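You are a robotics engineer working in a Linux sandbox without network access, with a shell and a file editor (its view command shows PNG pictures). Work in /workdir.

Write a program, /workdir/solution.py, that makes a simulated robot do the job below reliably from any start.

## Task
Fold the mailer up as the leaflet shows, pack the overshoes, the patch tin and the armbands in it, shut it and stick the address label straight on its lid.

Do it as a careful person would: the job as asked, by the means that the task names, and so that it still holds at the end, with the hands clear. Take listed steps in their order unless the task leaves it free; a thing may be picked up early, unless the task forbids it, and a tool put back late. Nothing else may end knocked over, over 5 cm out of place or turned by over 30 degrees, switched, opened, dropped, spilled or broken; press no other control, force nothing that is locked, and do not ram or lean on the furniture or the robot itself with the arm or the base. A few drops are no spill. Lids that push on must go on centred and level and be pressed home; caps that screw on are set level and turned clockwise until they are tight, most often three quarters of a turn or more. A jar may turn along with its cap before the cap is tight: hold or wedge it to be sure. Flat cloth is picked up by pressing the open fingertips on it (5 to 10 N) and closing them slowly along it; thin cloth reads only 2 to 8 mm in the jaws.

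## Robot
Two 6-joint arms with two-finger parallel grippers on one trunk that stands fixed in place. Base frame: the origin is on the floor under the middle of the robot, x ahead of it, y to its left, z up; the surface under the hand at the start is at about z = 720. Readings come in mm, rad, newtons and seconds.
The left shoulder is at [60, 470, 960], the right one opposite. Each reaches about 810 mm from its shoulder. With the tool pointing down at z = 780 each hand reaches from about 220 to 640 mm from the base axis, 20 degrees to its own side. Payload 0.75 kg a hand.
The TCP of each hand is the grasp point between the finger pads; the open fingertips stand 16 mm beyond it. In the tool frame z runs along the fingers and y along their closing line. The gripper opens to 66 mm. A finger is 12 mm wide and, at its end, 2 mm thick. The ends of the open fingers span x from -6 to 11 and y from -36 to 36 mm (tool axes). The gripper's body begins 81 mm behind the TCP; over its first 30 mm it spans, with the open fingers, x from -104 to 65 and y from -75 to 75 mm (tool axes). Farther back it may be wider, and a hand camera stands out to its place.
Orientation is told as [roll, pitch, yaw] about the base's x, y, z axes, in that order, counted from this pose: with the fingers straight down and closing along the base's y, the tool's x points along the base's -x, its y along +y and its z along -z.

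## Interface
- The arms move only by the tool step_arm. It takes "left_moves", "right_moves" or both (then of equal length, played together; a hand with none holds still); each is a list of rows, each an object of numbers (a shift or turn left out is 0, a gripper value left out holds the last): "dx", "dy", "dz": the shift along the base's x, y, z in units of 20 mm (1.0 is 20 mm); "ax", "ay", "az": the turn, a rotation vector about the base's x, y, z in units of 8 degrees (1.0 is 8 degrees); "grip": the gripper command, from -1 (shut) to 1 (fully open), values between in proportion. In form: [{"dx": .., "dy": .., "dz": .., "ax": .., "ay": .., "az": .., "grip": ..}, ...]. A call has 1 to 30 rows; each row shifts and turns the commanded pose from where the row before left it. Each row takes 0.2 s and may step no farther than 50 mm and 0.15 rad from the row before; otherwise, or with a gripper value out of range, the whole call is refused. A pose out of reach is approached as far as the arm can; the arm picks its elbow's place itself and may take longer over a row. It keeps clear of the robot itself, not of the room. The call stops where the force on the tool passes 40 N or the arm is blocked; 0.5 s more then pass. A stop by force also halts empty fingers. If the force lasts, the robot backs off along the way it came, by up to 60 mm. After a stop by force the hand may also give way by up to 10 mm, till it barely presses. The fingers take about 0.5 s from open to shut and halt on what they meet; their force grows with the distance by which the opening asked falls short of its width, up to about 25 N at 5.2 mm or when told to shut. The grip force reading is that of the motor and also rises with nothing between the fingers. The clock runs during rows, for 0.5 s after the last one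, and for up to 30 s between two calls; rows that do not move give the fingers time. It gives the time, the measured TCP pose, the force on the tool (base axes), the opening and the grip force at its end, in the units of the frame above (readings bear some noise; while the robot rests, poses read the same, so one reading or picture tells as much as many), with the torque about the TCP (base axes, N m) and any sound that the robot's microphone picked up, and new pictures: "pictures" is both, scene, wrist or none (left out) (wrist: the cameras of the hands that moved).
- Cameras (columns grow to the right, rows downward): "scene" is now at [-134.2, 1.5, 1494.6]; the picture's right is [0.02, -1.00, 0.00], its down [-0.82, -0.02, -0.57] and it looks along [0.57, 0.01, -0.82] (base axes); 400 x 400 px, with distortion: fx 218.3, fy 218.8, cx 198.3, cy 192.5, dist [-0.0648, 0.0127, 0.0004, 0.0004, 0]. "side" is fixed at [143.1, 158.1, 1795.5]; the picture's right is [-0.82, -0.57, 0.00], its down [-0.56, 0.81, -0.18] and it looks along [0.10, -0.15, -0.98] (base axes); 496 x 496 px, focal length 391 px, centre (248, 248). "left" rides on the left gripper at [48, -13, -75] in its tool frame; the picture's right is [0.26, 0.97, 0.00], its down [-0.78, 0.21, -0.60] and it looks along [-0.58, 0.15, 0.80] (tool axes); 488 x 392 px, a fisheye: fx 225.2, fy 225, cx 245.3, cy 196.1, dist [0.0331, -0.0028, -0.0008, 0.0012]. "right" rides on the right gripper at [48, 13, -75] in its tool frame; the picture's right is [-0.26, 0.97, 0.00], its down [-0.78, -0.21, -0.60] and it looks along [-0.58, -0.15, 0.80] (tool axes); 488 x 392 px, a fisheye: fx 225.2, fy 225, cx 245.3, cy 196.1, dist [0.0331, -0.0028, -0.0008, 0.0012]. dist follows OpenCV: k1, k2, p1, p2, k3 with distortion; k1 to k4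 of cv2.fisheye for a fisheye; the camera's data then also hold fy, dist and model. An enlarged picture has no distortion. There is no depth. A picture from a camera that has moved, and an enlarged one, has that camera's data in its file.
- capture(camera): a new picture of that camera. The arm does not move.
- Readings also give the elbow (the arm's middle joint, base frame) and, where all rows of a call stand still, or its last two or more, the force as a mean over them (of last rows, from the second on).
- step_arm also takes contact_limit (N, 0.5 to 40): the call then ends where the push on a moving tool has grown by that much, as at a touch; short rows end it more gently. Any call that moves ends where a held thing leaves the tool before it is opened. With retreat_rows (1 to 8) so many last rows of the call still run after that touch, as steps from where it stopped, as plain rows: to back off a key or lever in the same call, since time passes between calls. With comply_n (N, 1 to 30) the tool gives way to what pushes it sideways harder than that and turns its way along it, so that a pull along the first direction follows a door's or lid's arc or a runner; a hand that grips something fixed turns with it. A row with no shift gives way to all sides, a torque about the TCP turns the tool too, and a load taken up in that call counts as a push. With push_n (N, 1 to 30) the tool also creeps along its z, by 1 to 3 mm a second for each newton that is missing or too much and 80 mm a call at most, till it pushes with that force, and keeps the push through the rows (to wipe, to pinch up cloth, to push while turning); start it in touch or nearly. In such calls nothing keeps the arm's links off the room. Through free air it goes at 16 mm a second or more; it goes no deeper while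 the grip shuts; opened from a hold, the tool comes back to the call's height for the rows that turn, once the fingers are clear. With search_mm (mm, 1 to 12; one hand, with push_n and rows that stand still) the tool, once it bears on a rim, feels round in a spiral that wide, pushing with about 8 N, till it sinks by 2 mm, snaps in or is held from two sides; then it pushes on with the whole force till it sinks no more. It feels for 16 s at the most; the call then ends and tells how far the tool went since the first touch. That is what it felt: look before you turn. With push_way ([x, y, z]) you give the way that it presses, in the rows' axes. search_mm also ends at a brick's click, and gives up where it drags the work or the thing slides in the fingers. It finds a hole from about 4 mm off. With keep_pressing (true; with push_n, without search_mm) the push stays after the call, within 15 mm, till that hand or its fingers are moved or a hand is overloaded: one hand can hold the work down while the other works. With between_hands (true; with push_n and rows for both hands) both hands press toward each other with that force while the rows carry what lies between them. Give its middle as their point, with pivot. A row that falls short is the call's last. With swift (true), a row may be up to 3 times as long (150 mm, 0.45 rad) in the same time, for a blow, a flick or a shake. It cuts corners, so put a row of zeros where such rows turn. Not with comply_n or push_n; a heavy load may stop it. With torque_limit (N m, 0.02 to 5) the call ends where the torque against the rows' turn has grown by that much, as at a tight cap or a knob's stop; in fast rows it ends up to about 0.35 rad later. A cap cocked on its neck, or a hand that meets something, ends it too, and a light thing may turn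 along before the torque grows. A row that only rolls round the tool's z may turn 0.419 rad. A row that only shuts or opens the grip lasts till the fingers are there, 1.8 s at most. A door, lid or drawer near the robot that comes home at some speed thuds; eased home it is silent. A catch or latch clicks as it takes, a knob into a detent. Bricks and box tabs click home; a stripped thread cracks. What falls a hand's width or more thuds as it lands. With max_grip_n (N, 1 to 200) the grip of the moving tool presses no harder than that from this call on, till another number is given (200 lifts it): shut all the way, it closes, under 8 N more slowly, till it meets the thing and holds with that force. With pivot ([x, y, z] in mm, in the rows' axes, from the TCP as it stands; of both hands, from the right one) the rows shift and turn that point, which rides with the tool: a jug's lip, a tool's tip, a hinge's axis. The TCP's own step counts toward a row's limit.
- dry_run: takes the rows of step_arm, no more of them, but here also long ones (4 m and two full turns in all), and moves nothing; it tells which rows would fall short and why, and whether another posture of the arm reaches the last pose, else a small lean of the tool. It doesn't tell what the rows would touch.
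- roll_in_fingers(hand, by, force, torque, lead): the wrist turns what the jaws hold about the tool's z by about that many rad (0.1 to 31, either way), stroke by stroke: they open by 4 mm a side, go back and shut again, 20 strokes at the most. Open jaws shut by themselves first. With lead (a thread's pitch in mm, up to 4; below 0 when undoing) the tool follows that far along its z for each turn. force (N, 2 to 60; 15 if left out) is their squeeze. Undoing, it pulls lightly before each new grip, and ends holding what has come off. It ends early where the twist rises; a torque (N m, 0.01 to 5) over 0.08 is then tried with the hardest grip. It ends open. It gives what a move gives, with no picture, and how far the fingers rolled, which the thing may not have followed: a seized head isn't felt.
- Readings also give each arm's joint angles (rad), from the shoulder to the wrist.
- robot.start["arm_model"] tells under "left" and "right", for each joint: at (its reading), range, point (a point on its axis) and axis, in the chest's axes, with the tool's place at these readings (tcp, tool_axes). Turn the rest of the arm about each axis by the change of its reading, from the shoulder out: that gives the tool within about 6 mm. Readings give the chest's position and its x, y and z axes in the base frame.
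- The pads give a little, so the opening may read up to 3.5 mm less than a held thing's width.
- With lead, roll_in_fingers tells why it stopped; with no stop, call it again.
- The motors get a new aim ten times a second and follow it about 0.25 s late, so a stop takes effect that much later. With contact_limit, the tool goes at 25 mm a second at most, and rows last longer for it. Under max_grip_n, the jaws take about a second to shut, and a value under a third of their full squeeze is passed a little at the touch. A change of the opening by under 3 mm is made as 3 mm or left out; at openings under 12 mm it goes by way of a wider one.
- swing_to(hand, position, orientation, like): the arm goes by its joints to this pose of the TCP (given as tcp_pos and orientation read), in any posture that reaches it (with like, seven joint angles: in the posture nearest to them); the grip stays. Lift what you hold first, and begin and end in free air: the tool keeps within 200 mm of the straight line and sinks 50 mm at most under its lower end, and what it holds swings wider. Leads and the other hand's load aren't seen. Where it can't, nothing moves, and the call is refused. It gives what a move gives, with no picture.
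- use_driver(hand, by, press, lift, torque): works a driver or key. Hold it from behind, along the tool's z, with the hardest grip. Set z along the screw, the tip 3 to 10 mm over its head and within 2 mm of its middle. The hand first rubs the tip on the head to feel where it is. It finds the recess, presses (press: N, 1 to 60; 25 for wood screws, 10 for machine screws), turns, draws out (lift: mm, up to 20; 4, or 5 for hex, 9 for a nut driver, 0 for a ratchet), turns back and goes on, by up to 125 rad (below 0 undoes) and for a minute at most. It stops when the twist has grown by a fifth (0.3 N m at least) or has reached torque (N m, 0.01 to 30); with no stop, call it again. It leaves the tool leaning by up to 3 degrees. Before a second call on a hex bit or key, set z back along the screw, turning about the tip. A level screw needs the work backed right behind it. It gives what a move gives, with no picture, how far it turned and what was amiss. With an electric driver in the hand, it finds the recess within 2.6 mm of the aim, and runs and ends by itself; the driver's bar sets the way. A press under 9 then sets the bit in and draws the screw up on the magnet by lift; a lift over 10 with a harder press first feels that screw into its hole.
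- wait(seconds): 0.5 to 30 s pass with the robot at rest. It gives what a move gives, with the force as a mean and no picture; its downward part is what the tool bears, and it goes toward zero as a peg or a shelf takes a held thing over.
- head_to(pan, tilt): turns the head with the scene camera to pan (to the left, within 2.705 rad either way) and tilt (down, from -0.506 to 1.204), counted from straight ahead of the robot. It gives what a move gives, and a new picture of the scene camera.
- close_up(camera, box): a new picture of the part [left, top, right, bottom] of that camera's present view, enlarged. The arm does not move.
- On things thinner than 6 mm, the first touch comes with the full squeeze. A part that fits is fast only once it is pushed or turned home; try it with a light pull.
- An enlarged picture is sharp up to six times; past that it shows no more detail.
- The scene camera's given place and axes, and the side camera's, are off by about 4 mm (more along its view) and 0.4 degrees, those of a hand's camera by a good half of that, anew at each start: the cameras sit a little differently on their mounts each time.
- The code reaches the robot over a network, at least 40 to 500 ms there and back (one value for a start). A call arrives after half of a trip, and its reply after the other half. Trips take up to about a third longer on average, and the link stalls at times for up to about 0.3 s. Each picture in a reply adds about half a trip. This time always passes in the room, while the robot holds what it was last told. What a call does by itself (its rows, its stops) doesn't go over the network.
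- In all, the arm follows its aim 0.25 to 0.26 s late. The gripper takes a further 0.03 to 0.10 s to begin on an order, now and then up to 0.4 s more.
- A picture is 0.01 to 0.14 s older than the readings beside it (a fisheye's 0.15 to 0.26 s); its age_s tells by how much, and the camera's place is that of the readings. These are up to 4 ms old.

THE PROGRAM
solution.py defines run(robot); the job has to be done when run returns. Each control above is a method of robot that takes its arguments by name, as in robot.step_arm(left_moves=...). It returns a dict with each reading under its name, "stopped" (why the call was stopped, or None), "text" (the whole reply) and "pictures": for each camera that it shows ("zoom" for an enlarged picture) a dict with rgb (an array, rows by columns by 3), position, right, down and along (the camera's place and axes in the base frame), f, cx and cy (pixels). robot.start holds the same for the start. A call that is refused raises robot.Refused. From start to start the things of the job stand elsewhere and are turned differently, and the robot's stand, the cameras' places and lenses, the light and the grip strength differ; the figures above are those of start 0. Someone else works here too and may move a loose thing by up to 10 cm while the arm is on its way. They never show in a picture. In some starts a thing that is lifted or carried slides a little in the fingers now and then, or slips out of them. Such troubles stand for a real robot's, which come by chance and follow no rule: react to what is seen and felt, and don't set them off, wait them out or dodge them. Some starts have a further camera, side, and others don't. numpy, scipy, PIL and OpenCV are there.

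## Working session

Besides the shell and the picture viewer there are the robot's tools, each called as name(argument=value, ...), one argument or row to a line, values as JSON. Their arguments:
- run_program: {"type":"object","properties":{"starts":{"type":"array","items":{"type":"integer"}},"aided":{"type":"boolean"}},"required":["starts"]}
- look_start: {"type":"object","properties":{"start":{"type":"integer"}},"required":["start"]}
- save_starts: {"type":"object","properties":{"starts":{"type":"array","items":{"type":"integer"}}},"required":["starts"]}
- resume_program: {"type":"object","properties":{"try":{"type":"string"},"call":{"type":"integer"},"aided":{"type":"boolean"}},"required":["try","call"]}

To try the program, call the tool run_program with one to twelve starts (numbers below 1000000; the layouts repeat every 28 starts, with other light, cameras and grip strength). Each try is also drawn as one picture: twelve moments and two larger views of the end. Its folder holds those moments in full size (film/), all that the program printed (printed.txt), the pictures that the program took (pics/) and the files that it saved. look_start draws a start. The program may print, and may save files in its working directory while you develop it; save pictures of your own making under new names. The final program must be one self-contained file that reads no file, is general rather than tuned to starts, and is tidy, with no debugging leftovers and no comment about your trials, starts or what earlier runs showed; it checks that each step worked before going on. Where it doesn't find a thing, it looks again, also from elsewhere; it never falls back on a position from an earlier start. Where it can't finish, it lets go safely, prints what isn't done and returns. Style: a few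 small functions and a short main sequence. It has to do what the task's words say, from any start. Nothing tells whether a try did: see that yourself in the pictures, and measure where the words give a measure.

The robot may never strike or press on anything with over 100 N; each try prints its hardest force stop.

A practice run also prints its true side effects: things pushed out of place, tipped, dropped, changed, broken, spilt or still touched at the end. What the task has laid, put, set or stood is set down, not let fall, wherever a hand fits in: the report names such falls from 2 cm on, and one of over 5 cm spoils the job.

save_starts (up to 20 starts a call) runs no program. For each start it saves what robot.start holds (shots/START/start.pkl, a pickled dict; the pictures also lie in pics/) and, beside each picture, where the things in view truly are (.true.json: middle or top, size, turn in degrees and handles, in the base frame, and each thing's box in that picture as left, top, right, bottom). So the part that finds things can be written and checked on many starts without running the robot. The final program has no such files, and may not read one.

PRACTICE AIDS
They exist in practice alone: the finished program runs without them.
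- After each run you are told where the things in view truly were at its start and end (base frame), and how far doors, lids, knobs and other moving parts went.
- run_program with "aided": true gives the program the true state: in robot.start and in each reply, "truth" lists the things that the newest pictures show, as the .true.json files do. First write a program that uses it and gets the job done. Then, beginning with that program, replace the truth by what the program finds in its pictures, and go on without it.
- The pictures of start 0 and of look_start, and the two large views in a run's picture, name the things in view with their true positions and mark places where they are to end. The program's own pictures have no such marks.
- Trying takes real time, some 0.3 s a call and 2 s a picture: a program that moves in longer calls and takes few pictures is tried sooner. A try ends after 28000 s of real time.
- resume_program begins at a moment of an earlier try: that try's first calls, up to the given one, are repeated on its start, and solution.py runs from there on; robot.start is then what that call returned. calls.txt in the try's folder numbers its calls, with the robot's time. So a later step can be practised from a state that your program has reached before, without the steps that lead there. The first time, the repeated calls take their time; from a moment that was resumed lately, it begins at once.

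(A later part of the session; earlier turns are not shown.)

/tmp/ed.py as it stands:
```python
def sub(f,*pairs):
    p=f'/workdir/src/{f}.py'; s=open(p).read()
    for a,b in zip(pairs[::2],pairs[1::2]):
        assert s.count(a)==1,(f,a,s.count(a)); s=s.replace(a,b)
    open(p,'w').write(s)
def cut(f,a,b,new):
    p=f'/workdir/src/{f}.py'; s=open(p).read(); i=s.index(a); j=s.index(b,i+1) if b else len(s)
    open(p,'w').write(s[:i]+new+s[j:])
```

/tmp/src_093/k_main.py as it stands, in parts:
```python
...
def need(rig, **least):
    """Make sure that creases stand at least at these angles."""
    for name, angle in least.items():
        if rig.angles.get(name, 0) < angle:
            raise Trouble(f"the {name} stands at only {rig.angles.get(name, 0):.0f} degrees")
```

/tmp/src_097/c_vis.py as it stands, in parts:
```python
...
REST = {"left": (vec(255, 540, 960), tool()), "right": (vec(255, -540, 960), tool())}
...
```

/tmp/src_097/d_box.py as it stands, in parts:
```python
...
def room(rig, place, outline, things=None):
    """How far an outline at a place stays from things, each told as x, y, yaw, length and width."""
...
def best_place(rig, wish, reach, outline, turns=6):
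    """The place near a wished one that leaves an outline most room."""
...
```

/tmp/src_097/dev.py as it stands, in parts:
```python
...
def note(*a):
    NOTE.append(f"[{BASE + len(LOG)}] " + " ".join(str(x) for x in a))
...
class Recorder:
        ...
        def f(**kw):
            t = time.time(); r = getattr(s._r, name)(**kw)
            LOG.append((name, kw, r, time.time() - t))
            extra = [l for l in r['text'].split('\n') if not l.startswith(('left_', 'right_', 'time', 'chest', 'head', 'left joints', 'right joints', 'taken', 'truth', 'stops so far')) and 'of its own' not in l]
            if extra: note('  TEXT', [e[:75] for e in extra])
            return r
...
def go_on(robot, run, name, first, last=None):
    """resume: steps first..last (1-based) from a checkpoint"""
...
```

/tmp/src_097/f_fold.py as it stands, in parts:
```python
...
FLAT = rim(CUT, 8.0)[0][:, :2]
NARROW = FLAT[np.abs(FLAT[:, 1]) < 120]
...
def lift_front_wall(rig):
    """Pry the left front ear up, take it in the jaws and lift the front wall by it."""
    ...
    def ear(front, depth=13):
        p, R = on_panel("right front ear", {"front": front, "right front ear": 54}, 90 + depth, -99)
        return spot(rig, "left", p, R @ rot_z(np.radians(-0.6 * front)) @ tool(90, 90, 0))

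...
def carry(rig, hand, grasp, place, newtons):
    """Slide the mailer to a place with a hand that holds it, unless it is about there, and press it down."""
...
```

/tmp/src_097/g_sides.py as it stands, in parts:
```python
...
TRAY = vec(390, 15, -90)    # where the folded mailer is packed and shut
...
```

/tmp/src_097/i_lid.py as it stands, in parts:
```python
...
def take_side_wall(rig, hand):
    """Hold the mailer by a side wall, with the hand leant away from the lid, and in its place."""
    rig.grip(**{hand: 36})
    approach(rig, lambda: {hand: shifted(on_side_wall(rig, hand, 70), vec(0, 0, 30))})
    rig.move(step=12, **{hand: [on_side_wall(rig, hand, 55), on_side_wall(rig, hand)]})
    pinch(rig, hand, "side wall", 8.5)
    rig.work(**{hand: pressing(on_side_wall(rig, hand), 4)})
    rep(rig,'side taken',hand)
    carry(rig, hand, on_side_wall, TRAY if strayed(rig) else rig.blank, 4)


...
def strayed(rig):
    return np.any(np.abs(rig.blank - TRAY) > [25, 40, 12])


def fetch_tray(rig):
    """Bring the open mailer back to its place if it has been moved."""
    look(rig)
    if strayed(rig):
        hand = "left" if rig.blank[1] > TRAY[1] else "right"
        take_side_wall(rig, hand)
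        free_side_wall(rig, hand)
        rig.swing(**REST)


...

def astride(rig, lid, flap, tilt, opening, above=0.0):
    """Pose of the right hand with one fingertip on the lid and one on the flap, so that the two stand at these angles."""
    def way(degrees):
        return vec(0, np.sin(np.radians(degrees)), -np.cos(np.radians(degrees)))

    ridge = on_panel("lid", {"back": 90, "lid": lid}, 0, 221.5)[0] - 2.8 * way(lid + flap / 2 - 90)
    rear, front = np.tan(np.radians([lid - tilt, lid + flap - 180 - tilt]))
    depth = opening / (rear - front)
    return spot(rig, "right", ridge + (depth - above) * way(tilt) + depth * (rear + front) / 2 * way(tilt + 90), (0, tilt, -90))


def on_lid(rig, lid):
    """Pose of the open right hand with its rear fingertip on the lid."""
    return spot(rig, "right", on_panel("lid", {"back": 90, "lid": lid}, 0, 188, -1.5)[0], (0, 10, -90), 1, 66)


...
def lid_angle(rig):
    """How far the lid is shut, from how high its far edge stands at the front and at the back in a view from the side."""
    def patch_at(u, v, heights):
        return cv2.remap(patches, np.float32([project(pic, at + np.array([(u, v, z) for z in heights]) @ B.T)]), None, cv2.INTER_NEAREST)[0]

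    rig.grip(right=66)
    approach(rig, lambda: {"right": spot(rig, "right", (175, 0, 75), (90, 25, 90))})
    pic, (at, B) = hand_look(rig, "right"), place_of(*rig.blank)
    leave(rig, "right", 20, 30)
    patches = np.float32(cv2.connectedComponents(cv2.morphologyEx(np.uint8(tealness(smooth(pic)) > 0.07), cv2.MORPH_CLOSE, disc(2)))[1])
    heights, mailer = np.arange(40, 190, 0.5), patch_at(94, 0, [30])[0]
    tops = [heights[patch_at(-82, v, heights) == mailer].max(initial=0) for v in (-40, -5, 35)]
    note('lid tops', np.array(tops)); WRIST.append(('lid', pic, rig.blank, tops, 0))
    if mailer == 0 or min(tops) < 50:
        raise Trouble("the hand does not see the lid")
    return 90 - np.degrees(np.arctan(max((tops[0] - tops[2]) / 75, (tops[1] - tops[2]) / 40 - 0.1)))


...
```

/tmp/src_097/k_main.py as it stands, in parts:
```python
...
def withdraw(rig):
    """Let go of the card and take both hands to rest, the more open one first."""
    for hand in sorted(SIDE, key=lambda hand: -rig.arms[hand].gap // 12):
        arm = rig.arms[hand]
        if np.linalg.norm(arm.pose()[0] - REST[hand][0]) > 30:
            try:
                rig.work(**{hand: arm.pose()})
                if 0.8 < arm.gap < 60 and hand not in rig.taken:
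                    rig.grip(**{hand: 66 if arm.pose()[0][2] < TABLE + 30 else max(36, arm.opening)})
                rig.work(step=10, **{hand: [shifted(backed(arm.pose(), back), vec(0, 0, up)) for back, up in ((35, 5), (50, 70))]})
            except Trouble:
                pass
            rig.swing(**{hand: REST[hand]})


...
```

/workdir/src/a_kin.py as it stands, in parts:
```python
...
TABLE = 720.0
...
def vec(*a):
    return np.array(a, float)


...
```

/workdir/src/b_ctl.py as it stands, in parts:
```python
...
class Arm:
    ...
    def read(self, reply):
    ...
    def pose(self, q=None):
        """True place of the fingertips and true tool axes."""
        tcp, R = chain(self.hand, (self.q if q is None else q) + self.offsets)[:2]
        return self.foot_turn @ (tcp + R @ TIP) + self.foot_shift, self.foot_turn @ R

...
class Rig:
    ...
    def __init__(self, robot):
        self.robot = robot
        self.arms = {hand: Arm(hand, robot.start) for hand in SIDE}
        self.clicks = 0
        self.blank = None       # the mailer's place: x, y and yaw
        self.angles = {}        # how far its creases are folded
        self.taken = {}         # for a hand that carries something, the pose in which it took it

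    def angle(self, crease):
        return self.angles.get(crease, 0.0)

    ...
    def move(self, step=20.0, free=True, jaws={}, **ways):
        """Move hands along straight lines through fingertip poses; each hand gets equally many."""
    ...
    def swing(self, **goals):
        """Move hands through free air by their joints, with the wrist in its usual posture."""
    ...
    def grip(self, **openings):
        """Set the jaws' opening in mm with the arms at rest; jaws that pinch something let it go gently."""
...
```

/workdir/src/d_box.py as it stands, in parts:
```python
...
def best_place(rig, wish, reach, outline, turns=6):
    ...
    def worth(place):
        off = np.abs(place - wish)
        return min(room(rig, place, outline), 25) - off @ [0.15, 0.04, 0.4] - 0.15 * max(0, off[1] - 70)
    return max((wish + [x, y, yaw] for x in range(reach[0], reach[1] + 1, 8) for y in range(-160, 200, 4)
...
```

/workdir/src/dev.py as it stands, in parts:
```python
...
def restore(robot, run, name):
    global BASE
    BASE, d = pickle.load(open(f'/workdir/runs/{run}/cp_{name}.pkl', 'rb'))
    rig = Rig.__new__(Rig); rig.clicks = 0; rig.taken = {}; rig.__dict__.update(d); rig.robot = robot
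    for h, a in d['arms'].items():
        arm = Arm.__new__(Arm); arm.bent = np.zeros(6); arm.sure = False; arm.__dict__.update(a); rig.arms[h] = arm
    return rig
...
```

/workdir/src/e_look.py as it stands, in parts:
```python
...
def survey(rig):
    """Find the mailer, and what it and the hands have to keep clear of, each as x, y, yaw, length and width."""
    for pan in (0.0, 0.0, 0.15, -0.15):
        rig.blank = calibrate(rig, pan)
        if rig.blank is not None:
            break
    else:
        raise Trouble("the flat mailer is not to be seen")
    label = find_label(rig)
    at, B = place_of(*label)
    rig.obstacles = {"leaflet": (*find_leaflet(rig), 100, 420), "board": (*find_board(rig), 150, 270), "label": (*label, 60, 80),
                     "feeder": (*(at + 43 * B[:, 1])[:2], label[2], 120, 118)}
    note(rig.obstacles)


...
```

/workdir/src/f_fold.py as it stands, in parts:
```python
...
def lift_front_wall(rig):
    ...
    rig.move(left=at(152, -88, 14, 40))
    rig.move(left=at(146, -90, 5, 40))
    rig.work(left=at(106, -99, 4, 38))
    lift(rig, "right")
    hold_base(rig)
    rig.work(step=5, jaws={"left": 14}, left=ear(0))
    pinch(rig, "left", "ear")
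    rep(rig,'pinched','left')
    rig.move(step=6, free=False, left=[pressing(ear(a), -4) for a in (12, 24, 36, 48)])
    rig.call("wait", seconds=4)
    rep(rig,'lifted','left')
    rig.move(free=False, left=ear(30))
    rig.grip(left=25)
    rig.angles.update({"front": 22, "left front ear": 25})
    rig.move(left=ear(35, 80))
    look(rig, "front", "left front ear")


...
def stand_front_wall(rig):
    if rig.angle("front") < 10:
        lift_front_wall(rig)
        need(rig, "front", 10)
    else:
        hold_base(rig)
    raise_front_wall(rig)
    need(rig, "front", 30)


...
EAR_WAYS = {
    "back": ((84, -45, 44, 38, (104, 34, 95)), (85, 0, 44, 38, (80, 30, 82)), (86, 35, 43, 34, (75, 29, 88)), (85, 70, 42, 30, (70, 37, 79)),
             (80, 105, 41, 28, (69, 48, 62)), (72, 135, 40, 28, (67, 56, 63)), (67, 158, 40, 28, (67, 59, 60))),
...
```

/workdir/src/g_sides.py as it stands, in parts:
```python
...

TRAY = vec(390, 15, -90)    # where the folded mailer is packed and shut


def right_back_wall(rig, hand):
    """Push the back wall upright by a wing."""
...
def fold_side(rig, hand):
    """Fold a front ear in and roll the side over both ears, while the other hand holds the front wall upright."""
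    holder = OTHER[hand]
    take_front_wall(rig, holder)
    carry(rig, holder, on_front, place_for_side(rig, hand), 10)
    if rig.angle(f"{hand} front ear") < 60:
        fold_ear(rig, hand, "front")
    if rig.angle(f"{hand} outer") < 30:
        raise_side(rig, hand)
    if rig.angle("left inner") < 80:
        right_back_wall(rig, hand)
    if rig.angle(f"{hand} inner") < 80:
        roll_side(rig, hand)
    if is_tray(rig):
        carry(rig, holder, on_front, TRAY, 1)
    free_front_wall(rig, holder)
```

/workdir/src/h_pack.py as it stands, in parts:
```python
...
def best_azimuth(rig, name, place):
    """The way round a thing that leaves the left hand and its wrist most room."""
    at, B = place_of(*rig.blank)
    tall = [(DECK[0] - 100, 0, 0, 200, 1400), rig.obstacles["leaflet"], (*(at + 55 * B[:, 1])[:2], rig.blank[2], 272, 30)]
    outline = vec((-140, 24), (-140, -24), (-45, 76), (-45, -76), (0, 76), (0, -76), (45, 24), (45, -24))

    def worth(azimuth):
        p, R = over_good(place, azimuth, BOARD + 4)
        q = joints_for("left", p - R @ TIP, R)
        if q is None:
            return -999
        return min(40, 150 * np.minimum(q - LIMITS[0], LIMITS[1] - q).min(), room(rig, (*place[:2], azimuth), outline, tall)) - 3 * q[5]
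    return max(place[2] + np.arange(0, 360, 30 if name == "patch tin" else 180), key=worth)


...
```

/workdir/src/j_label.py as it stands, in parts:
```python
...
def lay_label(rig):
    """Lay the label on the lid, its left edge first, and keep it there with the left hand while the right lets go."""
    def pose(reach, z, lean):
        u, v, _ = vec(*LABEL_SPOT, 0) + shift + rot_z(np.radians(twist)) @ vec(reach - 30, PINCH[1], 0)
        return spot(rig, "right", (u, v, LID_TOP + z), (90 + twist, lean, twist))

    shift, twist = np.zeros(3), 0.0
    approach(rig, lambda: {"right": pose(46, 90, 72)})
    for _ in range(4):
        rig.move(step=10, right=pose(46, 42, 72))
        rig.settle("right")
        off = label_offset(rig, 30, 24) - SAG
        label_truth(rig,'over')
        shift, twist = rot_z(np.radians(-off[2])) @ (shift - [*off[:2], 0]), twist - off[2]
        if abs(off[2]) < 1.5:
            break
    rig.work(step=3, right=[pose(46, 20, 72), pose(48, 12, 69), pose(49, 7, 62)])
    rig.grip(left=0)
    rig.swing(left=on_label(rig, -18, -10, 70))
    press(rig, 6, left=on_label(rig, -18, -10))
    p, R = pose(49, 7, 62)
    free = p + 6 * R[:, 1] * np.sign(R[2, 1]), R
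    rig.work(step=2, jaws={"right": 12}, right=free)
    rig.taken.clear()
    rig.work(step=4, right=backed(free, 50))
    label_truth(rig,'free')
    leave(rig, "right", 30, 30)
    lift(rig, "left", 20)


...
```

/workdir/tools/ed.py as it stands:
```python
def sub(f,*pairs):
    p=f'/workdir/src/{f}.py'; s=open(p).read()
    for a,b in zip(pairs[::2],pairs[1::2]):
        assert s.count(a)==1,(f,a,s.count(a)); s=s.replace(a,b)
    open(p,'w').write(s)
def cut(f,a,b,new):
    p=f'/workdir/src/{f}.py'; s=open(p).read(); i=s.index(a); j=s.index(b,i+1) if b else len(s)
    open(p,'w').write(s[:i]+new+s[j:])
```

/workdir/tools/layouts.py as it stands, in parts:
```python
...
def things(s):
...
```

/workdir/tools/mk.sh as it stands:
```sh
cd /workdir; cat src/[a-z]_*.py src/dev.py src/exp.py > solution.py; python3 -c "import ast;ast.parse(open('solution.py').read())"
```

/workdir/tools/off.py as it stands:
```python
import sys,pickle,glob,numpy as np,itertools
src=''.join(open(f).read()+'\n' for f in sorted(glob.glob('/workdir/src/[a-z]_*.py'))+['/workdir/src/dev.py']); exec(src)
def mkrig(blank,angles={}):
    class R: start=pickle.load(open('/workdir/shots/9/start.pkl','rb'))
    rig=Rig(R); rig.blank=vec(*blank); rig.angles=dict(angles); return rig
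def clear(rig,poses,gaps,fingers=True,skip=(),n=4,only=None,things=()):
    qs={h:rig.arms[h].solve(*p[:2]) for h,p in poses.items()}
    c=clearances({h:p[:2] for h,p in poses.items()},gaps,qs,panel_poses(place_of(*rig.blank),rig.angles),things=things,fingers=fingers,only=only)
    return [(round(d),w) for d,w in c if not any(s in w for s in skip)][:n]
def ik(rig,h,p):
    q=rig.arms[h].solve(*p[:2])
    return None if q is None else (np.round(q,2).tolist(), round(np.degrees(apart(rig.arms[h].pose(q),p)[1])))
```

```bash
cd /workdir; cat > /tmp/e2.py <<'EOF'
exec(open('/workdir/tools/ed.py').read())
sub('f_fold','for a in (12, 24, 36, 48)])','for a in (12, 24, 36, 48, 58)])',
 '    rig.move(free=False, left=ear(30))\n    rig.grip(left=25)','    rig.move(free=False, left=[ear(44), ear(30)])\n    rig.grip(left=25)',
 '''    if rig.angle("front") < 10:
        lift_front_wall(rig)
        need(rig, "front", 10)''','''    if rig.angle("front") < 14:
        lift_front_wall(rig)
        need(rig, "front", 14)''',
 '((84, -45, 44, 38, (104, 34, 95))','((84, -35, 46, 40, (104, 30, 130))')
sub('k_main','''        if np.linalg.norm(arm.pose()[0] - REST[hand][0]) > 30:
            try:''','''        if arm.pose()[0][2] < TABLE + 180 or arm.pose()[0][0] > rig.blank[0]:
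            try:''','''                pass
            rig.swing(**{hand: REST[hand]})''','''                pass
        rig.swing(**{hand: REST[hand]})''')
EOF
python3 /tmp/e2.py; sed -n 20,36p src/k_main.py
cat > /tmp/places.py <<'EOF'
exec(open('/workdir/tools/off.py').read())
sys.path.insert(0,'/workdir/tools')
from layouts import things
def new_place(rig, wish, reach, outline, turns=6):
    def worth(place):
        off = np.abs(place - wish)
        return np.interp(room(rig, place, outline), (-200, 10, 25), (-200, 10, 15)) - off @ [0.15, 0.04, 0.4] - 0.35 * max(0, off[1] - 70)
    return max((wish + [x, y, yaw] for x in range(reach[0], reach[1] + 1, 8) for y in range(-160, 200, 4)
                for yaw in range(-turns, turns + 1, 3)), key=worth)
for s in range(28):
    T,o=things(s); rig=mkrig((300,0,-90))
    l=T['address label']; b=o['small order board']; f=o['label feeder']
    rig.obstacles={'board':(*b[1][:2],b[3],b[2][0],b[2][1]),'label':(*l['centre'][:2],l['yaw'],60,80),'feeder':(*f[1][:2],f[3],120,118),'leaflet':(670,0,0,100,620)}
    out=[]
    for wish,reach,outline,turns in ((vec(302,0,-90),(0,16),np.vstack([FLAT,[(-185,165),(-185,195)]]),6),(vec(385,0,-90),(0,0),NARROW,6),
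        (vec(385,0,-90),(-48,0),np.vstack([np.maximum(NARROW, [-130, -200]), [(330, -60), (330, -10), (280, -35)]]),18),
        (vec(390,10,-90),(0,0),vec((190,-70),(190,-30),(190,10),(-120,0)),0)):
        a=best_place(rig,wish,reach,outline,turns); n=new_place(rig,wish,reach,outline,turns)
        out.append(f'{a.astype(int)}{room(rig,a,outline):3.0f}>{n.astype(int)}{room(rig,n,outline):3.0f}')
    print(s,' | '.join(out))
EOF
python3 /tmp/places.py
```

```text
def withdraw(rig):
    """Let go of the card and take both hands to rest, the more open one first."""
    for hand in sorted(SIDE, key=lambda hand: -rig.arms[hand].gap // 12):
        arm = rig.arms[hand]
        if arm.pose()[0][2] < TABLE + 180 or arm.pose()[0][0] > rig.blank[0]:
            try:
                rig.work(**{hand: arm.pose()})
                if 0.8 < arm.gap < 60 and hand not in rig.taken:
                    rig.grip(**{hand: 66 if arm.pose()[0][2] < TABLE + 30 else max(36, arm.opening)})
                rig.work(step=10, **{hand: [shifted(backed(arm.pose(), back), vec(0, 0, up)) for back, up in ((35, 5), (50, 70))]})
            except Trouble:
                pass
        rig.swing(**{hand: REST[hand]})


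def attempt(rig, words, step, creases):
    """Do a step; if it goes wrong, let go, see how things stand and do what is left of it."""
0 [302   0 -90] 26>[302   0 -90] 26 | [385 -36 -90] 29>[385 -32 -90] 25 | [385  52 -90] 28>[385  48 -90] 25 | [390  10 -90] 87>[390  10 -90] 87
1 [302   4 -90] 28>[302   4 -90] 28 | [385  80 -90] 28>[385  72 -90] 20 | [385  80 -90] 28>[385  72 -90] 20 | [390  10 -90] 26>[390  10 -90] 26
2 [302   0 -90] 31>[302   0 -90] 31 | [385   0 -90] 54>[385   0 -90] 54 | [385  20 -90] 29>[385  16 -90] 25 | [390  10 -90]143>[390  10 -90]143
3 [302 -60 -90] 26>[302 -60 -90] 26 | [385 -96 -90] 24>[385 -80 -90] 10 | [385  -4 -96] 27>[385   4 -90] 20 | [390  10 -90] 26>[390  10 -90] 26
4 [302  32 -90] 26>[302  32 -90] 26 | [385  28 -90] 28>[385  28 -90] 28 | [ 369   32 -108] 26>[ 369   32 -108] 26 | [390  10 -90] 40>[390  10 -90] 40
5 [302  32 -93] 26>[302  32 -93] 26 | [385 108 -90] 25>[385  96 -90] 13 | [ 377   72 -108] 27>[ 385   68 -108] 20 | [390  74 -90] 28>[390  74 -90] 28
6 [302  72 -90] 26>[302  72 -90] 26 | [385  84 -90] 26>[385  72 -90] 14 | [ 377   76 -105] 25>[ 385   72 -108] 23 | [390  46 -90] 27>[390  46 -90] 27
7 [302  60 -96] 27>[302  60 -96] 27 | [385 100 -90] 28>[385  84 -90] 12 | [ 385   96 -102] 24>[ 353   64 -108] 26 | [390  62 -90] 27>[390  62 -90] 27
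8 [302   0 -90] 40>[302   0 -90] 40 | [385   0 -90] 27>[385   0 -90] 27 | [ 385   16 -102] 26>[ 385   12 -102] 25 | [390  10 -90] 72>[390  10 -90] 72
9 [302  40 -84] 27>[302  24 -90] 17 | [385  28 -90]  7>[385  28 -90]  7 | [ 385   48 -105] 27>[ 385   48 -105] 27 | [390  10 -90] 28>[390  10 -90] 28
10 [302 -24 -90] 26>[302 -24 -90] 26 | [385 -36 -84] 26>[385 -40 -90] 21 | [385  40 -96] 24>[385  40 -96] 24 | [390  10 -90] 87>[390  10 -90] 87
11 [302   0 -90] 40>[302   0 -90] 40 | [385  20 -90] 25>[385  20 -90] 25 | [385   8 -96] 25>[385   8 -96] 25 | [390  10 -90] 62>[390  10 -90] 62
12 [302  60 -90] 24>[302  60 -90] 24 | [385  60 -90] 10>[385  60 -90] 10 | [ 385   64 -108] 26>[ 385   64 -108] 26 | [390  34 -90] 26>[390  34 -90] 26
13 [302   0 -90] 40>[302   0 -90] 40 | [385  12 -96] 19>[385  16 -90] 14 | [ 385   16 -102] 26>[ 385    4 -102] 24 | [390  10 -90] 52>[390  10 -90] 52
14 [302   0 -90] 40>[302   0 -90] 40 | [385   0 -90] 47>[385   0 -90] 47 | [385  76 -90] 28>[385  72 -90] 24 | [390  10 -90] 94>[390  10 -90] 94
15 [302   0 -90] 40>[302   0 -90] 40 | [385   0 -90] 36>[385   0 -90] 36 | [385   8 -90] 27>[385   8 -90] 27 | [390  10 -90]136>[390  10 -90]136
16 [302 -20 -90] 25>[302 -20 -90] 25 | [385 -28 -90] 29>[385 -24 -90] 25 | [385  56 -90] 25>[385  56 -90] 25 | [390  10 -90]104>[390  10 -90]104
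17 [302  40 -90] 26>[302  40 -90] 26 | [385  68 -90] 28>[385  64 -90] 25 | [ 385   56 -102] 27>[ 385   56 -102] 27 | [390  26 -90] 29>[390  22 -90] 25
18 [302   0 -90] 32>[302   0 -90] 32 | [385  64 -90] 28>[385  64 -90] 28 | [385  64 -90] 28>[385  64 -90] 28 | [390  10 -90] 35>[390  10 -90] 35
19 [302  52 -90] 29>[302  48 -90] 25 | [385  44 -90] 28>[385  44 -90] 28 | [385  20 -72] 20>[385  20 -72] 20 | [390  14 -90] 25>[390  14 -90] 25
20 [302 -12 -90] 27>[302 -12 -90] 27 | [385 -84 -90] 28>[385 -72 -93] 19 | [385   0 -90] 40>[385   0 -90] 40 | [390  10 -90] 45>[390  10 -90] 45
21 [302 -40 -90] 27>[302 -40 -90] 27 | [385 -24 -90] 26>[385 -24 -90] 26 | [385   0 -90] 45>[385   0 -90] 45 | [390  10 -90]104>[390  10 -90]104
22 [302   0 -90] 40>[302   0 -90] 40 | [385  64 -87] 25>[385  60 -90] 22 | [377  60 -90] 25>[377  60 -90] 25 | [390  10 -90] 32>[390  10 -90] 32
23 [302  36 -90] 26>[302  36 -90] 26 | [385  56 -90] 27>[385  56 -90] 27 | [ 385   44 -105] 25>[ 385   44 -105] 25 | [390  14 -90] 25>[390  14 -90] 25
24 [302   4 -90] 25>[302   4 -90] 25 | [385  20 -90] 29>[385  16 -90] 25 | [ 385   44 -105] 26>[ 385   44 -105] 26 | [390  10 -90] 55>[390  10 -90] 55
25 [302  20 -90] 26>[302  20 -90] 26 | [385  84 -90] 28>[385  68 -96] 23 | [385  64 -99] 25>[385  64 -99] 25 | [390  30 -90] 25>[390  30 -90] 25
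26 [302   0 -90] 40>[302   0 -90] 40 | [385   0 -90] 71>[385   0 -90] 71 | [385  60 -90] 26>[385  60 -90] 26 | [390  10 -90]116>[390  10 -90]116
27 [302  52 -90] 26>[302  52 -90] 26 | [385  96 -90] 27>[385  72 -96] 14 | [385  80 -99] 26>[ 385   68 -105] 26 | [390  46 -90] 26>[390  46 -90] 26
```

```bash
cd /workdir; cat > /tmp/e3.py <<'EOF'
exec(open('/workdir/tools/ed.py').read())
sub('k_main',"        if arm.pose()[0][2] < TABLE + 180 or arm.pose()[0][0] > rig.blank[0]:\n","        tip, axes = arm.pose()\n        if tip[2] < TABLE + 180 or axes[2, 2] > -0.8:\n",
 "66 if arm.pose()[0][2] < TABLE + 30","66 if tip[2] < TABLE + 30")
sub('d_box',"        return min(room(rig, place, outline), 25) - off @ [0.15, 0.04, 0.4] - 0.15 * max(0, off[1] - 70)",
 "        return np.interp(room(rig, place, outline), (-200, 10, 25), (-200, 10, 15)) - off @ [0.15, 0.04, 0.4] - 0.35 * max(0, off[1] - 70)")
sub('g_sides',"TRAY = vec(390, 15, -90)    # where the folded mailer is packed and shut\n\n\n","","carry(rig, holder, on_front, TRAY, 1)","carry(rig, holder, on_front, rig.tray, 1)")
sub('e_look',"    note(rig.obstacles)","    rig.tray = best_place(rig, vec(390, 10, -90), (0, 0), vec((190, -70), (190, -30), (190, 10), (-120, 0)), 0)\n    note(rig.obstacles, rig.tray)")
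sub('b_ctl',"        self.angles = {}        #","        self.tray = None        # the place where it is to be packed and shut\n        self.angles = {}        #")
sub('i_lid',"TRAY if strayed","rig.tray if strayed","rig.blank - TRAY","rig.blank - rig.tray","> TRAY[1]","> rig.tray[1]")
p='/workdir/src/i_lid.py'; s=open(p).read(); i=s.index('def astride')
t=s[i:].replace('"right"','"left"').replace("'right'","'left'").replace('right=','left=').replace('the right hand','the left hand').replace('open right hand','open left hand')
t=t.replace('patch_at(94, 0','patch_at(-94, 0').replace('patch_at(-82, v','patch_at(82, v')
open(p,'w').write(s[:i]+t)
sub('j_label','''    shift, twist = np.zeros(3), 0.0
    approach''','''    if not rig.taken:
        return
    shift, twist = np.zeros(3), 0.0
    approach''')
sub('dev',"rig.taken = {};","rig.taken = {}; rig.tray = vec(390, 15, -90);")
EOF
python3 /tmp/e3.py; grep -n TRAY src/*.py; sed -n '/^def astride/,$p' src/i_lid.py
cat > src/exp.py <<'EOF'
def run(robot): go_on(robot,'095_start117','s1',2)
EOF
sh tools/mk.sh
```

```text
def astride(rig, lid, flap, tilt, opening, above=0.0):
    """Pose of the left hand with one fingertip on the lid and one on the flap, so that the two stand at these angles."""
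    def way(degrees):
        return vec(0, np.sin(np.radians(degrees)), -np.cos(np.radians(degrees)))

    ridge = on_panel("lid", {"back": 90, "lid": lid}, 0, 221.5)[0] - 2.8 * way(lid + flap / 2 - 90)
    rear, front = np.tan(np.radians([lid - tilt, lid + flap - 180 - tilt]))
    depth = opening / (rear - front)
    return spot(rig, "left", ridge + (depth - above) * way(tilt) + depth * (rear + front) / 2 * way(tilt + 90), (0, tilt, -90))


def on_lid(rig, lid):
    """Pose of the open left hand with its rear fingertip on the lid."""
    return spot(rig, "left", on_panel("lid", {"back": 90, "lid": lid}, 0, 188, -1.5)[0], (0, 10, -90), 1, 66)


def tuck_flap(rig):
    """Bring the lid down with its flap bent inward, until the flap is behind the front wall."""
    lids, tilts = (0, 10, 25, 40, 52, 61, 68), (0, 2, 7, 14, 21, 26, 30)
    start = np.clip(rig.angle("lid"), 0, 55) * (rig.angle("lid") > 10)

    def at(lid, flap, opening, above=0):
        return astride(rig, lid, flap, np.interp(lid, lids, tilts), opening, above)

    rig.grip(left=52)
    approach(rig, lambda: {"left": at(start, 90, 52, 60)})
    rig.move(left=shifted(at(start, 100, 40, 15), vec(4, 0, 0)))
    rig.work(step=5, left=shifted(at(start, 108, 40), vec(4, 0, 0)))
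    for lid in lids:
        if lid > start:
            rig.work(step=5, jaws={"left": 38}, left=pushing(at(lid, 112, 38), 3 * rig.arms["left"].goal[1][:, 2]))
            rep(rig,lid,'left',1)
    rig.work(step=5, jaws={"left": 66}, left=pressing(on_lid(rig, 73), 3))
    rep(rig,'opened','left',1)


def lid_angle(rig):
    """How far the lid is shut, from how high its far edge stands at the front and at the back in a view from the side."""
    def patch_at(u, v, heights):
        return cv2.remap(patches, np.float32([project(pic, at + np.array([(u, v, z) for z in heights]) @ B.T)]), None, cv2.INTER_NEAREST)[0]

    rig.grip(left=66)
    approach(rig, lambda: {"left": spot(rig, "left", (175, 0, 75), (90, 25, 90))})
    pic, (at, B) = hand_look(rig, "left"), place_of(*rig.blank)
    leave(rig, "left", 20, 30)
    patches = np.float32(cv2.connectedComponents(cv2.morphologyEx(np.uint8(tealness(smooth(pic)) > 0.07), cv2.MORPH_CLOSE, disc(2)))[1])
    heights, mailer = np.arange(40, 190, 0.5), patch_at(-94, 0, [30])[0]
    tops = [heights[patch_at(82, v, heights) == mailer].max(initial=0) for v in (-40, -5, 35)]
    note('lid tops', np.array(tops)); WRIST.append(('lid', pic, rig.blank, tops, 0))
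    if mailer == 0 or min(tops) < 50:
        raise Trouble("the hand does not see the lid")
    return 90 - np.degrees(np.arctan(max((tops[0] - tops[2]) / 75, (tops[1] - tops[2]) / 40 - 0.1)))


def shut_lid(rig):
    """Tuck the flap in and press the lid home."""
    if rig.angle("lid") < 70:
        fetch_tray(rig)
        tuck_flap(rig)
    else:
        rig.grip(left=66)
        approach(rig, lambda: {"left": shifted(on_lid(rig, 73), vec(0, 0, 70))})
        rig.move(left=on_lid(rig, 70))
    rig.angles.update({"lid": 90, "flap": 90, "left wing": 90, "right wing": 90})
    rig.work(step=5, left=[pressing(on_lid(rig, lid), newtons) for lid, newtons in ((80, 4), (90, 5), (90, 12))])
    rig.call("wait", seconds=10)
    rep(rig,'pressed','left',1)
    lift(rig, "left", 80)
    rep(rig,'free','left',1)
    leave(rig, "left")
    rig.angles["lid"] = lid_angle(rig)
    need(rig, "lid", 85)


def keep_shut(rig):
    """Press the lid home again if it has come up."""
    rig.angles["lid"] = lid_angle(rig)
    if rig.angle("lid") < 85:
        shut_lid(rig)
```

resume_program(
  try="095_start117",
  call=124,
)

```text
start 117: the program ran to its end; ended at 1296 s after 520 calls; force stops 2, the hardest at 41 N; side effects: none; picture: runs/098_start117/film.png
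truly, at the start (base frame, mm): mailer middle [305.0, 122.0, 721.0], turned -89.0 degrees; overshoes middle [486.0, 478.0, 737.0], turned 6.0 degrees; mailer inside top [309.0, 122.0, 723.0], turned -89.0 degrees; patch tin middle [389.0, 452.0, 737.0], turned -78.0 degrees; armbands middle [311.0, 446.0, 737.0], turned -73.0 degrees; address label middle [408.0, -204.0, 795.0], turned -87.0 degrees; mailer right outer wall middle [307.0, -3.0, 721.0], turned to -0.0 degrees (shut 90.0, open 0.0); mailer right wall top middle [308.0, -38.0, 721.0], turned to 0.0 degrees (shut 90.0, open 0.0); mailer right front ear middle [223.0, 7.0, 721.0], turned to -0.0 degrees (shut 90.0, open 0.0); mailer right inner wall middle [308.0, -72.0, 721.0], turned to 0.0 degrees (shut 90.0, open 0.0); mailer right back ear middle [391.0, 9.0, 721.0], turned to 0.0 degrees (shut 90.0, open 0.0); mailer front wall middle [220.0, 121.0, 721.0], turned to 0.0 degrees (shut 90.0, open 0.0); mailer back wall middle [391.0, 123.0, 721.0], turned to -0.0 degrees (shut 90.0, open 0.0); mailer right lid wing middle [477.0, 19.0, 721.0], turned to 0.0 degrees (shut 90.0, open 0.0); mailer lid middle [475.0, 124.0, 721.0], turned to -0.0 degrees (shut 90.0, open 0.0); mailer left front ear middle [220.0, 234.0, 721.0], turned to -0.0 degrees (shut 90.0, open 0.0)
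truly, at the end (base frame, mm): mailer middle [402.0, 9.0, 721.0], turned -92.0 degrees; overshoes middle [404.0, -22.0, 731.0], turned 178.0 degrees; patch tin middle [403.0, -22.0, 748.0], turned -171.0 degrees; armbands middle [403.0, 42.0, 731.0], turned -180.0 degrees; address label middle [397.0, -9.0, 784.0], turned -92.0 degrees; label feeder middle [440.0, -231.0, 757.0], turned -67.0 degrees; mailer left wall top middle [405.0, 99.0, 785.0], turned to 81.7 degrees (shut 90.0, open 0.0); mailer right wall top middle [398.0, -81.0, 785.0], turned to 82.6 degrees (shut 90.0, open 0.0); mailer left outer wall middle [405.0, 103.0, 753.0], turned to 89.6 degrees (shut 90.0, open 0.0); mailer left front ear middle [375.0, 101.0, 752.0], turned to 89.5 degrees (shut 90.0, open 0.0); mailer right outer wall middle [398.0, -84.0, 753.0], turned to 89.6 degrees (shut 90.0, open 0.0); mailer right front ear middle [368.0, -80.0, 752.0], turned to 89.5 degrees (shut 90.0, open 0.0); mailer left lid wing middle [406.0, 92.0, 759.0], turned to 89.1 degrees (shut 90.0, open 0.0); mailer left inner wall middle [405.0, 96.0, 755.0], turned to 97.6 degrees (shut 90.0, open 0.0); mailer right inner wall middle [398.0, -77.0, 754.0], turned to 96.7 degrees (shut 90.0, open 0.0); mailer right lid wing middle [400.0, -72.0, 759.0], turned to 91.0 degrees (shut 90.0, open 0.0)
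truly, parts that move: mailer right outer wall turns from 90 (shut) to 0 (open) degrees: -0 at the start, -0.3 to 90.4 on the way, 89.6 at the end; mailer right wall top turns from 90 (shut) to 0 (open) degrees: 0 at the start, -1.2 to 99 on the way, 82.6 at the end; mailer right front ear turns from 90 (shut) to 0 (open) degrees: -0 at the start, -0 to 165.6 on the way, 89.5 at the end; mailer right inner wall turns from 90 (shut) to 0 (open) degrees: 0 at the start, -0.8 to 99 on the way, 96.7 at the end; mailer right back ear turns from 90 (shut) to 0 (open) degrees: 0 at the start, -6 to 143.4 on the way, 89.5 at the end; mailer front wall turns from 90 (shut) to 0 (open) degrees: 0 at the start, 0 to 91.2 on the way, 89.3 at the end; mailer back wall turns from 90 (shut) to 0 (open) degrees: -0 at the start, -0 to 144.2 on the way, 91.1 at the end; mailer right lid wing turns from 90 (shut) to 0 (open) degrees: 0 at the start, -0.3 to 155.9 on the way, 91 at the end
Trying to lay the label on the lid: the arm was stopped: stopped in row 2 (right hand): the force on the tool passed its limit at 41 N (the readings are from after the stop); the commanded pose is now the measured one.
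Trying to lay the label on the lid: the arm was stopped: stopped in row 5 (right hand): the force on the tool passed its limit at 40 N (the readings are from after the stop); the commanded pose is now the measured one.
DONE
```

```bash
cd /workdir; grep -v "stops so far" runs/098_start117/notes.txt | cut -c1-170 | sed -n '1,22p'; echo ...; grep -v "stops so far: ., the hardest at ...N'\]$" runs/098_start117/notes.txt | cut -c1-170 | sed -n '/CHECKPOINT s11/,$p'; cp runs/095_start117/cp_survey.pkl runs/098_start117/; python3 tools/near.py 098
```

```text
[129] SEE approach [378. 111. -91.] moved [ 0. -0. -0.] err  doubt 38 back:85/
[132] SEE lift_front_wall [378. 112. -91.] moved [-0.  0.  0.] err  doubt 34 back:84/
[135] push [137.6 -76.6   0.3] 2.3 1
[136] 15 [136.1 -76.5  14.2] 1.8
[137] pried [119.9 -76.4  39.4] [-1.8  4.6 -7.4] 60.1
[139] SEE pry [378. 111. -91.] moved [ 0. -1. -0.] err  doubt 42 left front ear:14/ back:84/
[146] SEE approach [374. 100. -91.] moved [ -4. -11.   0.] err  doubt 57 back:83/
[149] SEE hold_base [374. 100. -91.] moved [-0.  0.  0.] err  doubt 45 back:82/
[151] pinched [  96.5 -100.8   11.8] [ 0.3 -3.6  4.6] 1.9
[153] lifted [ 96.3 -77.9  42.4] [-14.2   2.6   2. ] 4.8
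[157] SEE lift_front_wall [373.  99. -91.] moved [-1. -1.  0.] err  doubt 50 front:15/ left front ear:30/ back:82/
[163] up [ 41.2 -43.5  45.4] [-10.4   7.3   4.9] 40.0
[167] SEE raise_front_wall [373.  84. -96.] moved [  0. -15.  -6.] err  doubt 31 front:49/ back:81/
[167] CHECKPOINT s2
[170] SEE approach [373.  84. -96.] moved [-0. -0. -0.] err  doubt 49 back:81/ front:49/
[173] SEE fold_back_ear [373.  84. -96.] moved [-0. -0.  0.] err  doubt 33 back:81/ front:49/
[179] back ear [65.4 39.6 25.2] [-5.1 -5.6  7.2] 0.0
[181] SEE fold_ear [373.  84. -96.] moved [-0.  0. -0.] err  doubt 25 right back ear:85/ back:71/ front:50/
[187] CHECKPOINT s3
[190] SEE approach [373.  84. -96.] moved [ 0. -0. -0.] err  doubt 41 back:71/ front:49/
[193] SEE fold_back_ear [373.  85. -96.] moved [ 0.  1. -0.] err  doubt 34 back:71/ front:49/
[198] back ear [53.6 46.4 33.1] [-4.7  2.9  5.9] 0.0
...
[478] CHECKPOINT s11
[479] SEE fetch_tray [392.   8. -91.] moved [ 1. -2. -0.] err  doubt 17 lid:-1/ flap:68/
[480]   CLEAR approach:1029<tuck_flap:1773 swing {'L leant': -9}
[482] SEE approach [392.   8. -91.] moved [-0. -0.  0.] err  doubt 15 lid:-1/ flap:68/
[482]   CLEAR tuck_flap:1774<shut_lid:1806 {'L leant': -8}
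[482]   CLEAR tuck_flap:1774<shut_lid:1806 {'L leant': -7}
[485] 10 [ -0.9  42.5 147.2] [-5.9  7.8  3.3] 38.4
[486] 25 [  0.8  24.9 124.2] [ 15.7 -20.7   2.5] 36.6
[487] 40 [  0.7   6.  107.9] [  9.2 -18.5   3.9] 37.0
[488] 52 [ 1.2 -2.8 95.1] [  8.4 -17.9  -0.2] 37.0
[489] 61 [ 1.8 -6.4 86.5] [  7.1 -16.6   0.3] 37.4
[489]   CLEAR work:295<tuck_flap:1778 {'L leant': -7}
[490] 68 [ 1.1 -7.2 82.7] [  4.3 -10.4   2.8] 37.2
[491] opened [ -2.8 -12.   86.7] [-9.7 18.1  0.5] 65.8
[493] pressed [  0.8 -17.7  62.2] [ 2.1 -3.5 10.2] 66.0
[494] free [ -2.6 -16.  142.4] [-0.8  1.9 -8. ] 65.8
[499] SEE approach [393.  11. -92.] moved [ 1.  3. -1.] err  doubt 37 lid:90/ flap:90/
[503] lid tops [65.5 66.  70. ]
[503] CHECKPOINT s12
[505] SEE take_label [393.  11. -91.] moved [-0.  0.  0.] err  doubt 32 lid:93/ flap:90/
[506] label [ 400.6 -203.1  -87.     0.    -0. ] 0.83 1.0
[514] label [ 400.5 -203.4  -86.9    0.1   -0. ] 0.83 1.0
[519] label [ 330.5 -133.4  -71.9    0.    -0. ] -0.08 0.0
[519] CHECKPOINT s13
[521] SEE approach [393.  11. -91.] moved [0. 0. 0.] err  doubt 52 lid:93/ flap:90/
[527] label [393.   -7.9 -95.1  -2.1 -22.7] 0.66 0.91
[527] label off [-0.7 -0.8 -3.9]
[533] label [399.8  -7.  -93.2  -1.7 -22.4] 0.67 0.91
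[533] label off [-1.7  6.  -2. ]
[534]   TEXT ['stopped in row 2 (right hand): the force on the tool passed its limit at 41']
[534] AGAIN attempt:1985>lay_label:1905>send:242 the arm was stopped: stopped in row 2 (right hand): the force on the tool passed its limit at 41 N (the readings are from
[541] SEE attempt [393.  11. -91.] moved [-0. -0. -0.] err  doubt 32 lid:93/ flap:90/
[543] SEE approach [393.  11. -91.] moved [-0.  0.  0.] err  doubt 51 lid:93/ flap:90/
[549] label [396.4  -8.2 -95.1  -1.2 -22.4] 0.67 0.92
[549] label off [-0.6  3.  -3.9]
[555] label [391.1  -7.7 -93.5  -2.8 -23.6] 0.65 0.92
[555] label off [-1.  -2.3 -2.3]
[556]   TEXT ['stopped in row 5 (right hand): the force on the tool passed its limit at 40']
[556] AGAIN attempt:1985>lay_label:1905>send:242 the arm was stopped: stopped in row 5 (right hand): the force on the tool passed its limit at 40 N (the readings are from
[563] SEE attempt [393.  11. -92.] moved [ 0. -0. -0.] err  doubt 34 lid:93/ flap:90/
[565] SEE approach [393.  11. -91.] moved [0. 0. 0.] err  doubt 56 lid:93/ flap:90/
[571] label [391.4  -8.2 -95.2  -3.2 -23.4] 0.66 0.92
[571] label off [-0.5 -2.  -3.7]
[577] label [401.4  -6.7 -93.6  -1.3 -22.5] 0.67 0.92
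[577] label off [-2.3  7.9 -2.2]
[587] CHECKPOINT s14
[589] SEE rub_label [395.   9. -92.] moved [ 2. -2. -1.] err  doubt 31 lid:93/ flap:90/
[590] label [389.3  -8.8 -92.3   0.1   0. ] 0.85 1.0
[590] label off [-2.  -5.6 -0. ]
[604] SEE rub_label [395.   9. -92.] moved [ 1. -0. -0.] err  doubt 30 lid:93/ flap:90/
[605] label [388.8  -9.2 -92.3   0.   -0. ] 0.85 0.78
[605] label off [-1.6 -6.9  0. ]
[619] SEE rub_label [395.   9. -92.] moved [-0.  0. -0.] err  doubt 31 lid:93/ flap:90/
[620] label [388.1  -8.8 -92.4   0.   -0. ] 0.85 0.78
[620] label off [-1.5 -7.3  0.1]
[635] SEE rub_label [395.  10. -92.] moved [-0.  0.  0.] err  doubt 32 lid:93/ flap:90/
[635] CHECKPOINT s15
[638] SEE approach [395.  10. -92.] moved [-0.  0. -0.] err  doubt 30 lid:93/ flap:90/
[642] lid tops [65. 69. 69.]
[642] CHECKPOINT s16
[643] SEE check_label [395.  10. -92.] moved [-0. -0.  0.] err  doubt 33 lid:93/ flap:90/
[644] label [387.9  -8.2 -92.4   0.    0. ] 0.85 0.78
[644] label off [-1.6 -7.  -0. ]
[644] CHECKPOINT s17
098_start117 [ 443. -200.  -87.] lift_front_wall:L rail-R fish 3@130; lift_front_wall:R fish-L rail 6@132; fold_back_ear:R rail-L fish 2@189; s8:R finger-feeder 0@391; fetch_tray:R rail-feeder -3@400; s9:R rail-feeder -4@401; carry:R rail-feeder -6@432; crease_flap:R rail-feeder -5@435; fold_wing:R rail-feeder -8@454
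```

```bash
cd /workdir; grep -h -E "lifted|SEE lift_front_wall.*front:|SEE raise_front" runs/09[0-5]_*/notes.txt | cut -c1-140 | paste - - - | awk '{$1="";print}' | sed 's/SEE lift_front_wall//; s/SEE raise_front_wall//; s/moved \[[^]]*\]//g; s/err.*doubt [0-9]* front/front/' | cut -c1-200 | head -40;  grep -h -E "^\[[0-9]*\] (10|25|40|52|61|68|opened|pressed) \[" runs/095_start11[24]/notes.txt;  sed -n '46,133p' runs/095_start117/notes.txt | grep -v TEXT | cut -c1-150 | head -40
```

```text
 lifted [ 96.7 -80.7 39.8] [-12.1 9.1 1.5] 2.2 [191]  [378. 5. -95.]  front:49/47.8 back:82/81.8
 lifted [ 96.7 -80.1 40.7] [-10.7 3.7 1.1] 2.4 [183]  [378. 12. -97.]  front:48/47.3 back:82/81.6
 lifted [ 96.4 -85.4 39.2] [-13.7 4.3 0.5] 3.7 [189]  [377. -8. -90.]  front:44/42.6 back:81/81.0
 lifted [ 96.9 -84.8 38.9] [-11.3 4.3 1.1] 3.5 [178]  [379. -37. -92.]  front:49/47.7 back:83/81.8
 lifted [ 96.6 -88. 39.5] [-12.9 7.8 0.3] 3.7 [195]  [373. -42. -88.]  front:48/46.9 back:82/81.1
 lifted [ 96.3 -83.5 39.3] [-12.6 4.7 1.9] 3.1 [174]  [378. 42. -91.]  front:46/45.8 back:82/81.4
 lifted [ 97.9 -83. 39.2] [-10.4 6.6 1.4] 3.1 [181]  [374. -12. -93.]  front:49/47.7 back:82/81.1
 lifted [ 97.1 -80.9 40.2] [-10.4 1.5 0.7] 3.1 [187]  [374. 53. -90.]  front:44/42.8 back:81/80.7
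 lifted [ 96.8 -82. 40.2] [-10.6 5.4 1.2] 2.5 [179]  [379. -50. -93.]  front:48/ back:82/
 lifted [ 96.6 -81.1 40. ] [-11.5 3. 1.7] 3.3 [159]  [379. 68. -91.]  front:44/ back:82/
 lifted [ 96.7 -81.2 39.4] [-11.7 7.4 1.7] 2.5 [158]  [378. -9. -92.]  front:48/ back:82/
 lifted [ 94.9 -84. 38.5] [-12. 10.5 0.6] 2.6 [163]  [ 373. -105. -97.]  front:48/ back:82/
 lifted [ 97.6 -79.4 39.6] [-9.6 2.9 -0.2] 3.0 [156]  [375. 19. -92.]  front:49/ back:81/
 lifted [ 96.8 -84. 38.8] [-11.8 1. 0.2] 4.0 [157]  [379. 94. -94.]  front:11/ back:79/
  [ 387. 85. -100.]  front:17/ left front ear:29/ back:77/
  [ 425. 83. -111.]  front:20/ back:78/ [160] lifted [ 97.7 -78.6 41.8] [-9.3 1.8 2.4] 2.3
  [378. 75. -92.]  front:48/ back:82/ [166] lifted [ 98.4 -79.6 41. ] [-9.9 -2.6 1.4] 2.5
  [377. 82. -92.]  front:49/ back:81/ [161] lifted [ 97.8 -81.9 38.4] [-11.7 5.2 1.4] 3.6
  [376. -10. -93.]  front:49/ back:81/ [164] lifted [ 96.5 -80.3 39.7] [-9.1 3.7 1.5] 2.6
  [379. 51. -91.]  front:48/ back:81/
[504] 10 [ -1.4  42.1 148.7] [-0.7 -0.9  4.8] 38.2
[505] 25 [  1.   24.  121.3] [17.1 23.9  5.2] 38.9
[506] 40 [  1.4   7.4 106.8] [12.7 22.3  2.8] 38.9
[507] 52 [ 1.7 -1.8 94.3] [ 8.9 20.3  0.5] 38.9
[508] 61 [ 1.8 -5.8 85.2] [ 8.  17.1  0.5] 38.9
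[509] 68 [ 1.1 -6.5 83.2] [3.8 7.8 2.4] 38.9
[510] opened [ -2.  -11.9  85. ] [-10.3 -18.9   1. ] 65.9
[512] pressed [ -0.9 -15.8  62.4] [ 1.8  1.3 11.5] 65.9
[478] 10 [  1.5  36.8 144.4] [-17.7 -21.9   1.2] 38.8
[479] 25 [  2.   20.9 128.5] [11.9 15.5  8.5] 38.1
[480] 40 [  2.6   2.3 102.4] [12.8 22.4  2.8] 38.1
[481] 52 [ 3.7 -4.7 90.8] [ 9.  17.8  0.3] 38.8
[482] 61 [ 4.1 -8.8 81.2] [ 8.7 19.6  1.5] 38.8
[483] 68 [ 3.9 -9.3 77.1] [ 6.8 14.7  2.6] 38.8
[484] opened [  1.1 -11.9  84.4] [ -9.9 -20.4   2.3] 66.0
[486] pressed [  1.4 -16.7  63. ] [ 0.1  0.5 14.1] 66.0
[153] lifted [ 96.8 -84.   38.8] [-11.8   1.    0.2] 4.0
[157] SEE lift_front_wall [379.  94. -94.] moved [ 5. -5. -3.] err  doubt 48 front:12/ left front ear:29/ back:80/
[163] up [ 43.  -40.7  46.1] [-8.7  5.1  3.8] 40.0
[167] SEE raise_front_wall [388.  91. -97.] moved [ 8. -3. -3.] err  doubt 51 front:11/ back:79/
[167] AGAIN attempt:1974>stand_front_wall:1334>need:1013 the front crease stands at only 11 degrees
[174] AGAIN attempt:1972>withdraw:1964 the arm was stopped: out of reach
[175]   CLEAR work:288<withdraw:1961 {'R leant': -7}
[175]   CLEAR work:288<withdraw:1961 {'R leant': -7}
[175]   CLEAR work:288<withdraw:1961 {'R leant': -8}
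[175]   CLEAR work:288<withdraw:1961 {'R leant': -9}
[175]   CLEAR work:288<withdraw:1961 {'R leant': -11}
[175]   CLEAR work:288<withdraw:1961 {'R leant': -13}
[175]   CLEAR work:288<withdraw:1961 {'R leant': -16}
[175]   CLEAR work:288<withdraw:1961 {'R leant': -18}
[175]   CLEAR work:288<withdraw:1961 {'R leant': -20}
[175]   CLEAR work:288<withdraw:1961 {'R leant': -22}
[175]   CLEAR work:288<withdraw:1961 {'R leant': -25}
[175]   CLEAR work:288<withdraw:1961 {'R leant': -27}
[179] SEE attempt [387.  91. -97.] moved [-0.  0.  0.] err  doubt 58 front:11/ left front ear:30/ back:79/
[183] SEE approach [387.  91. -97.] moved [-0. -0. -0.] err  doubt 48 back:79/ front:11/
[186] SEE hold_base [388.  92. -97.] moved [0. 1. 0.] err  doubt 44 back:79/ front:11/
[192] up [ 47.3 -37.4  45.7] [-6.8  4.4  3.6] 40.0
[196] SEE raise_front_wall [ 387.   85. -100.] moved [-1. -6. -3.] err  doubt 55 front:10/ back:79/
[196] AGAIN attempt:1974>stand_front_wall:1334>need:1013 the front crease stands at only 10 degrees
[204] SEE attempt [ 387.   85. -100.] moved [-0. -0. -0.] err  doubt 55 front:10/ left front ear:30/ back:79/
[209] SEE approach [ 387.   85. -100.] moved [-0. -0. -0.] err  doubt 36 back:79/ front:9/
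[212] SEE lift_front_wall [ 387.   86. -100.] moved [1. 1. 1.] err  doubt 76 back:81/
[219] SEE approach [387.  84. -99.] moved [-0. -2.  1.] err  doubt 126 back:79/
[222] SEE hold_base [386.  84. -99.] moved [-1.  0.  0.] err  doubt 123 back:79/
```

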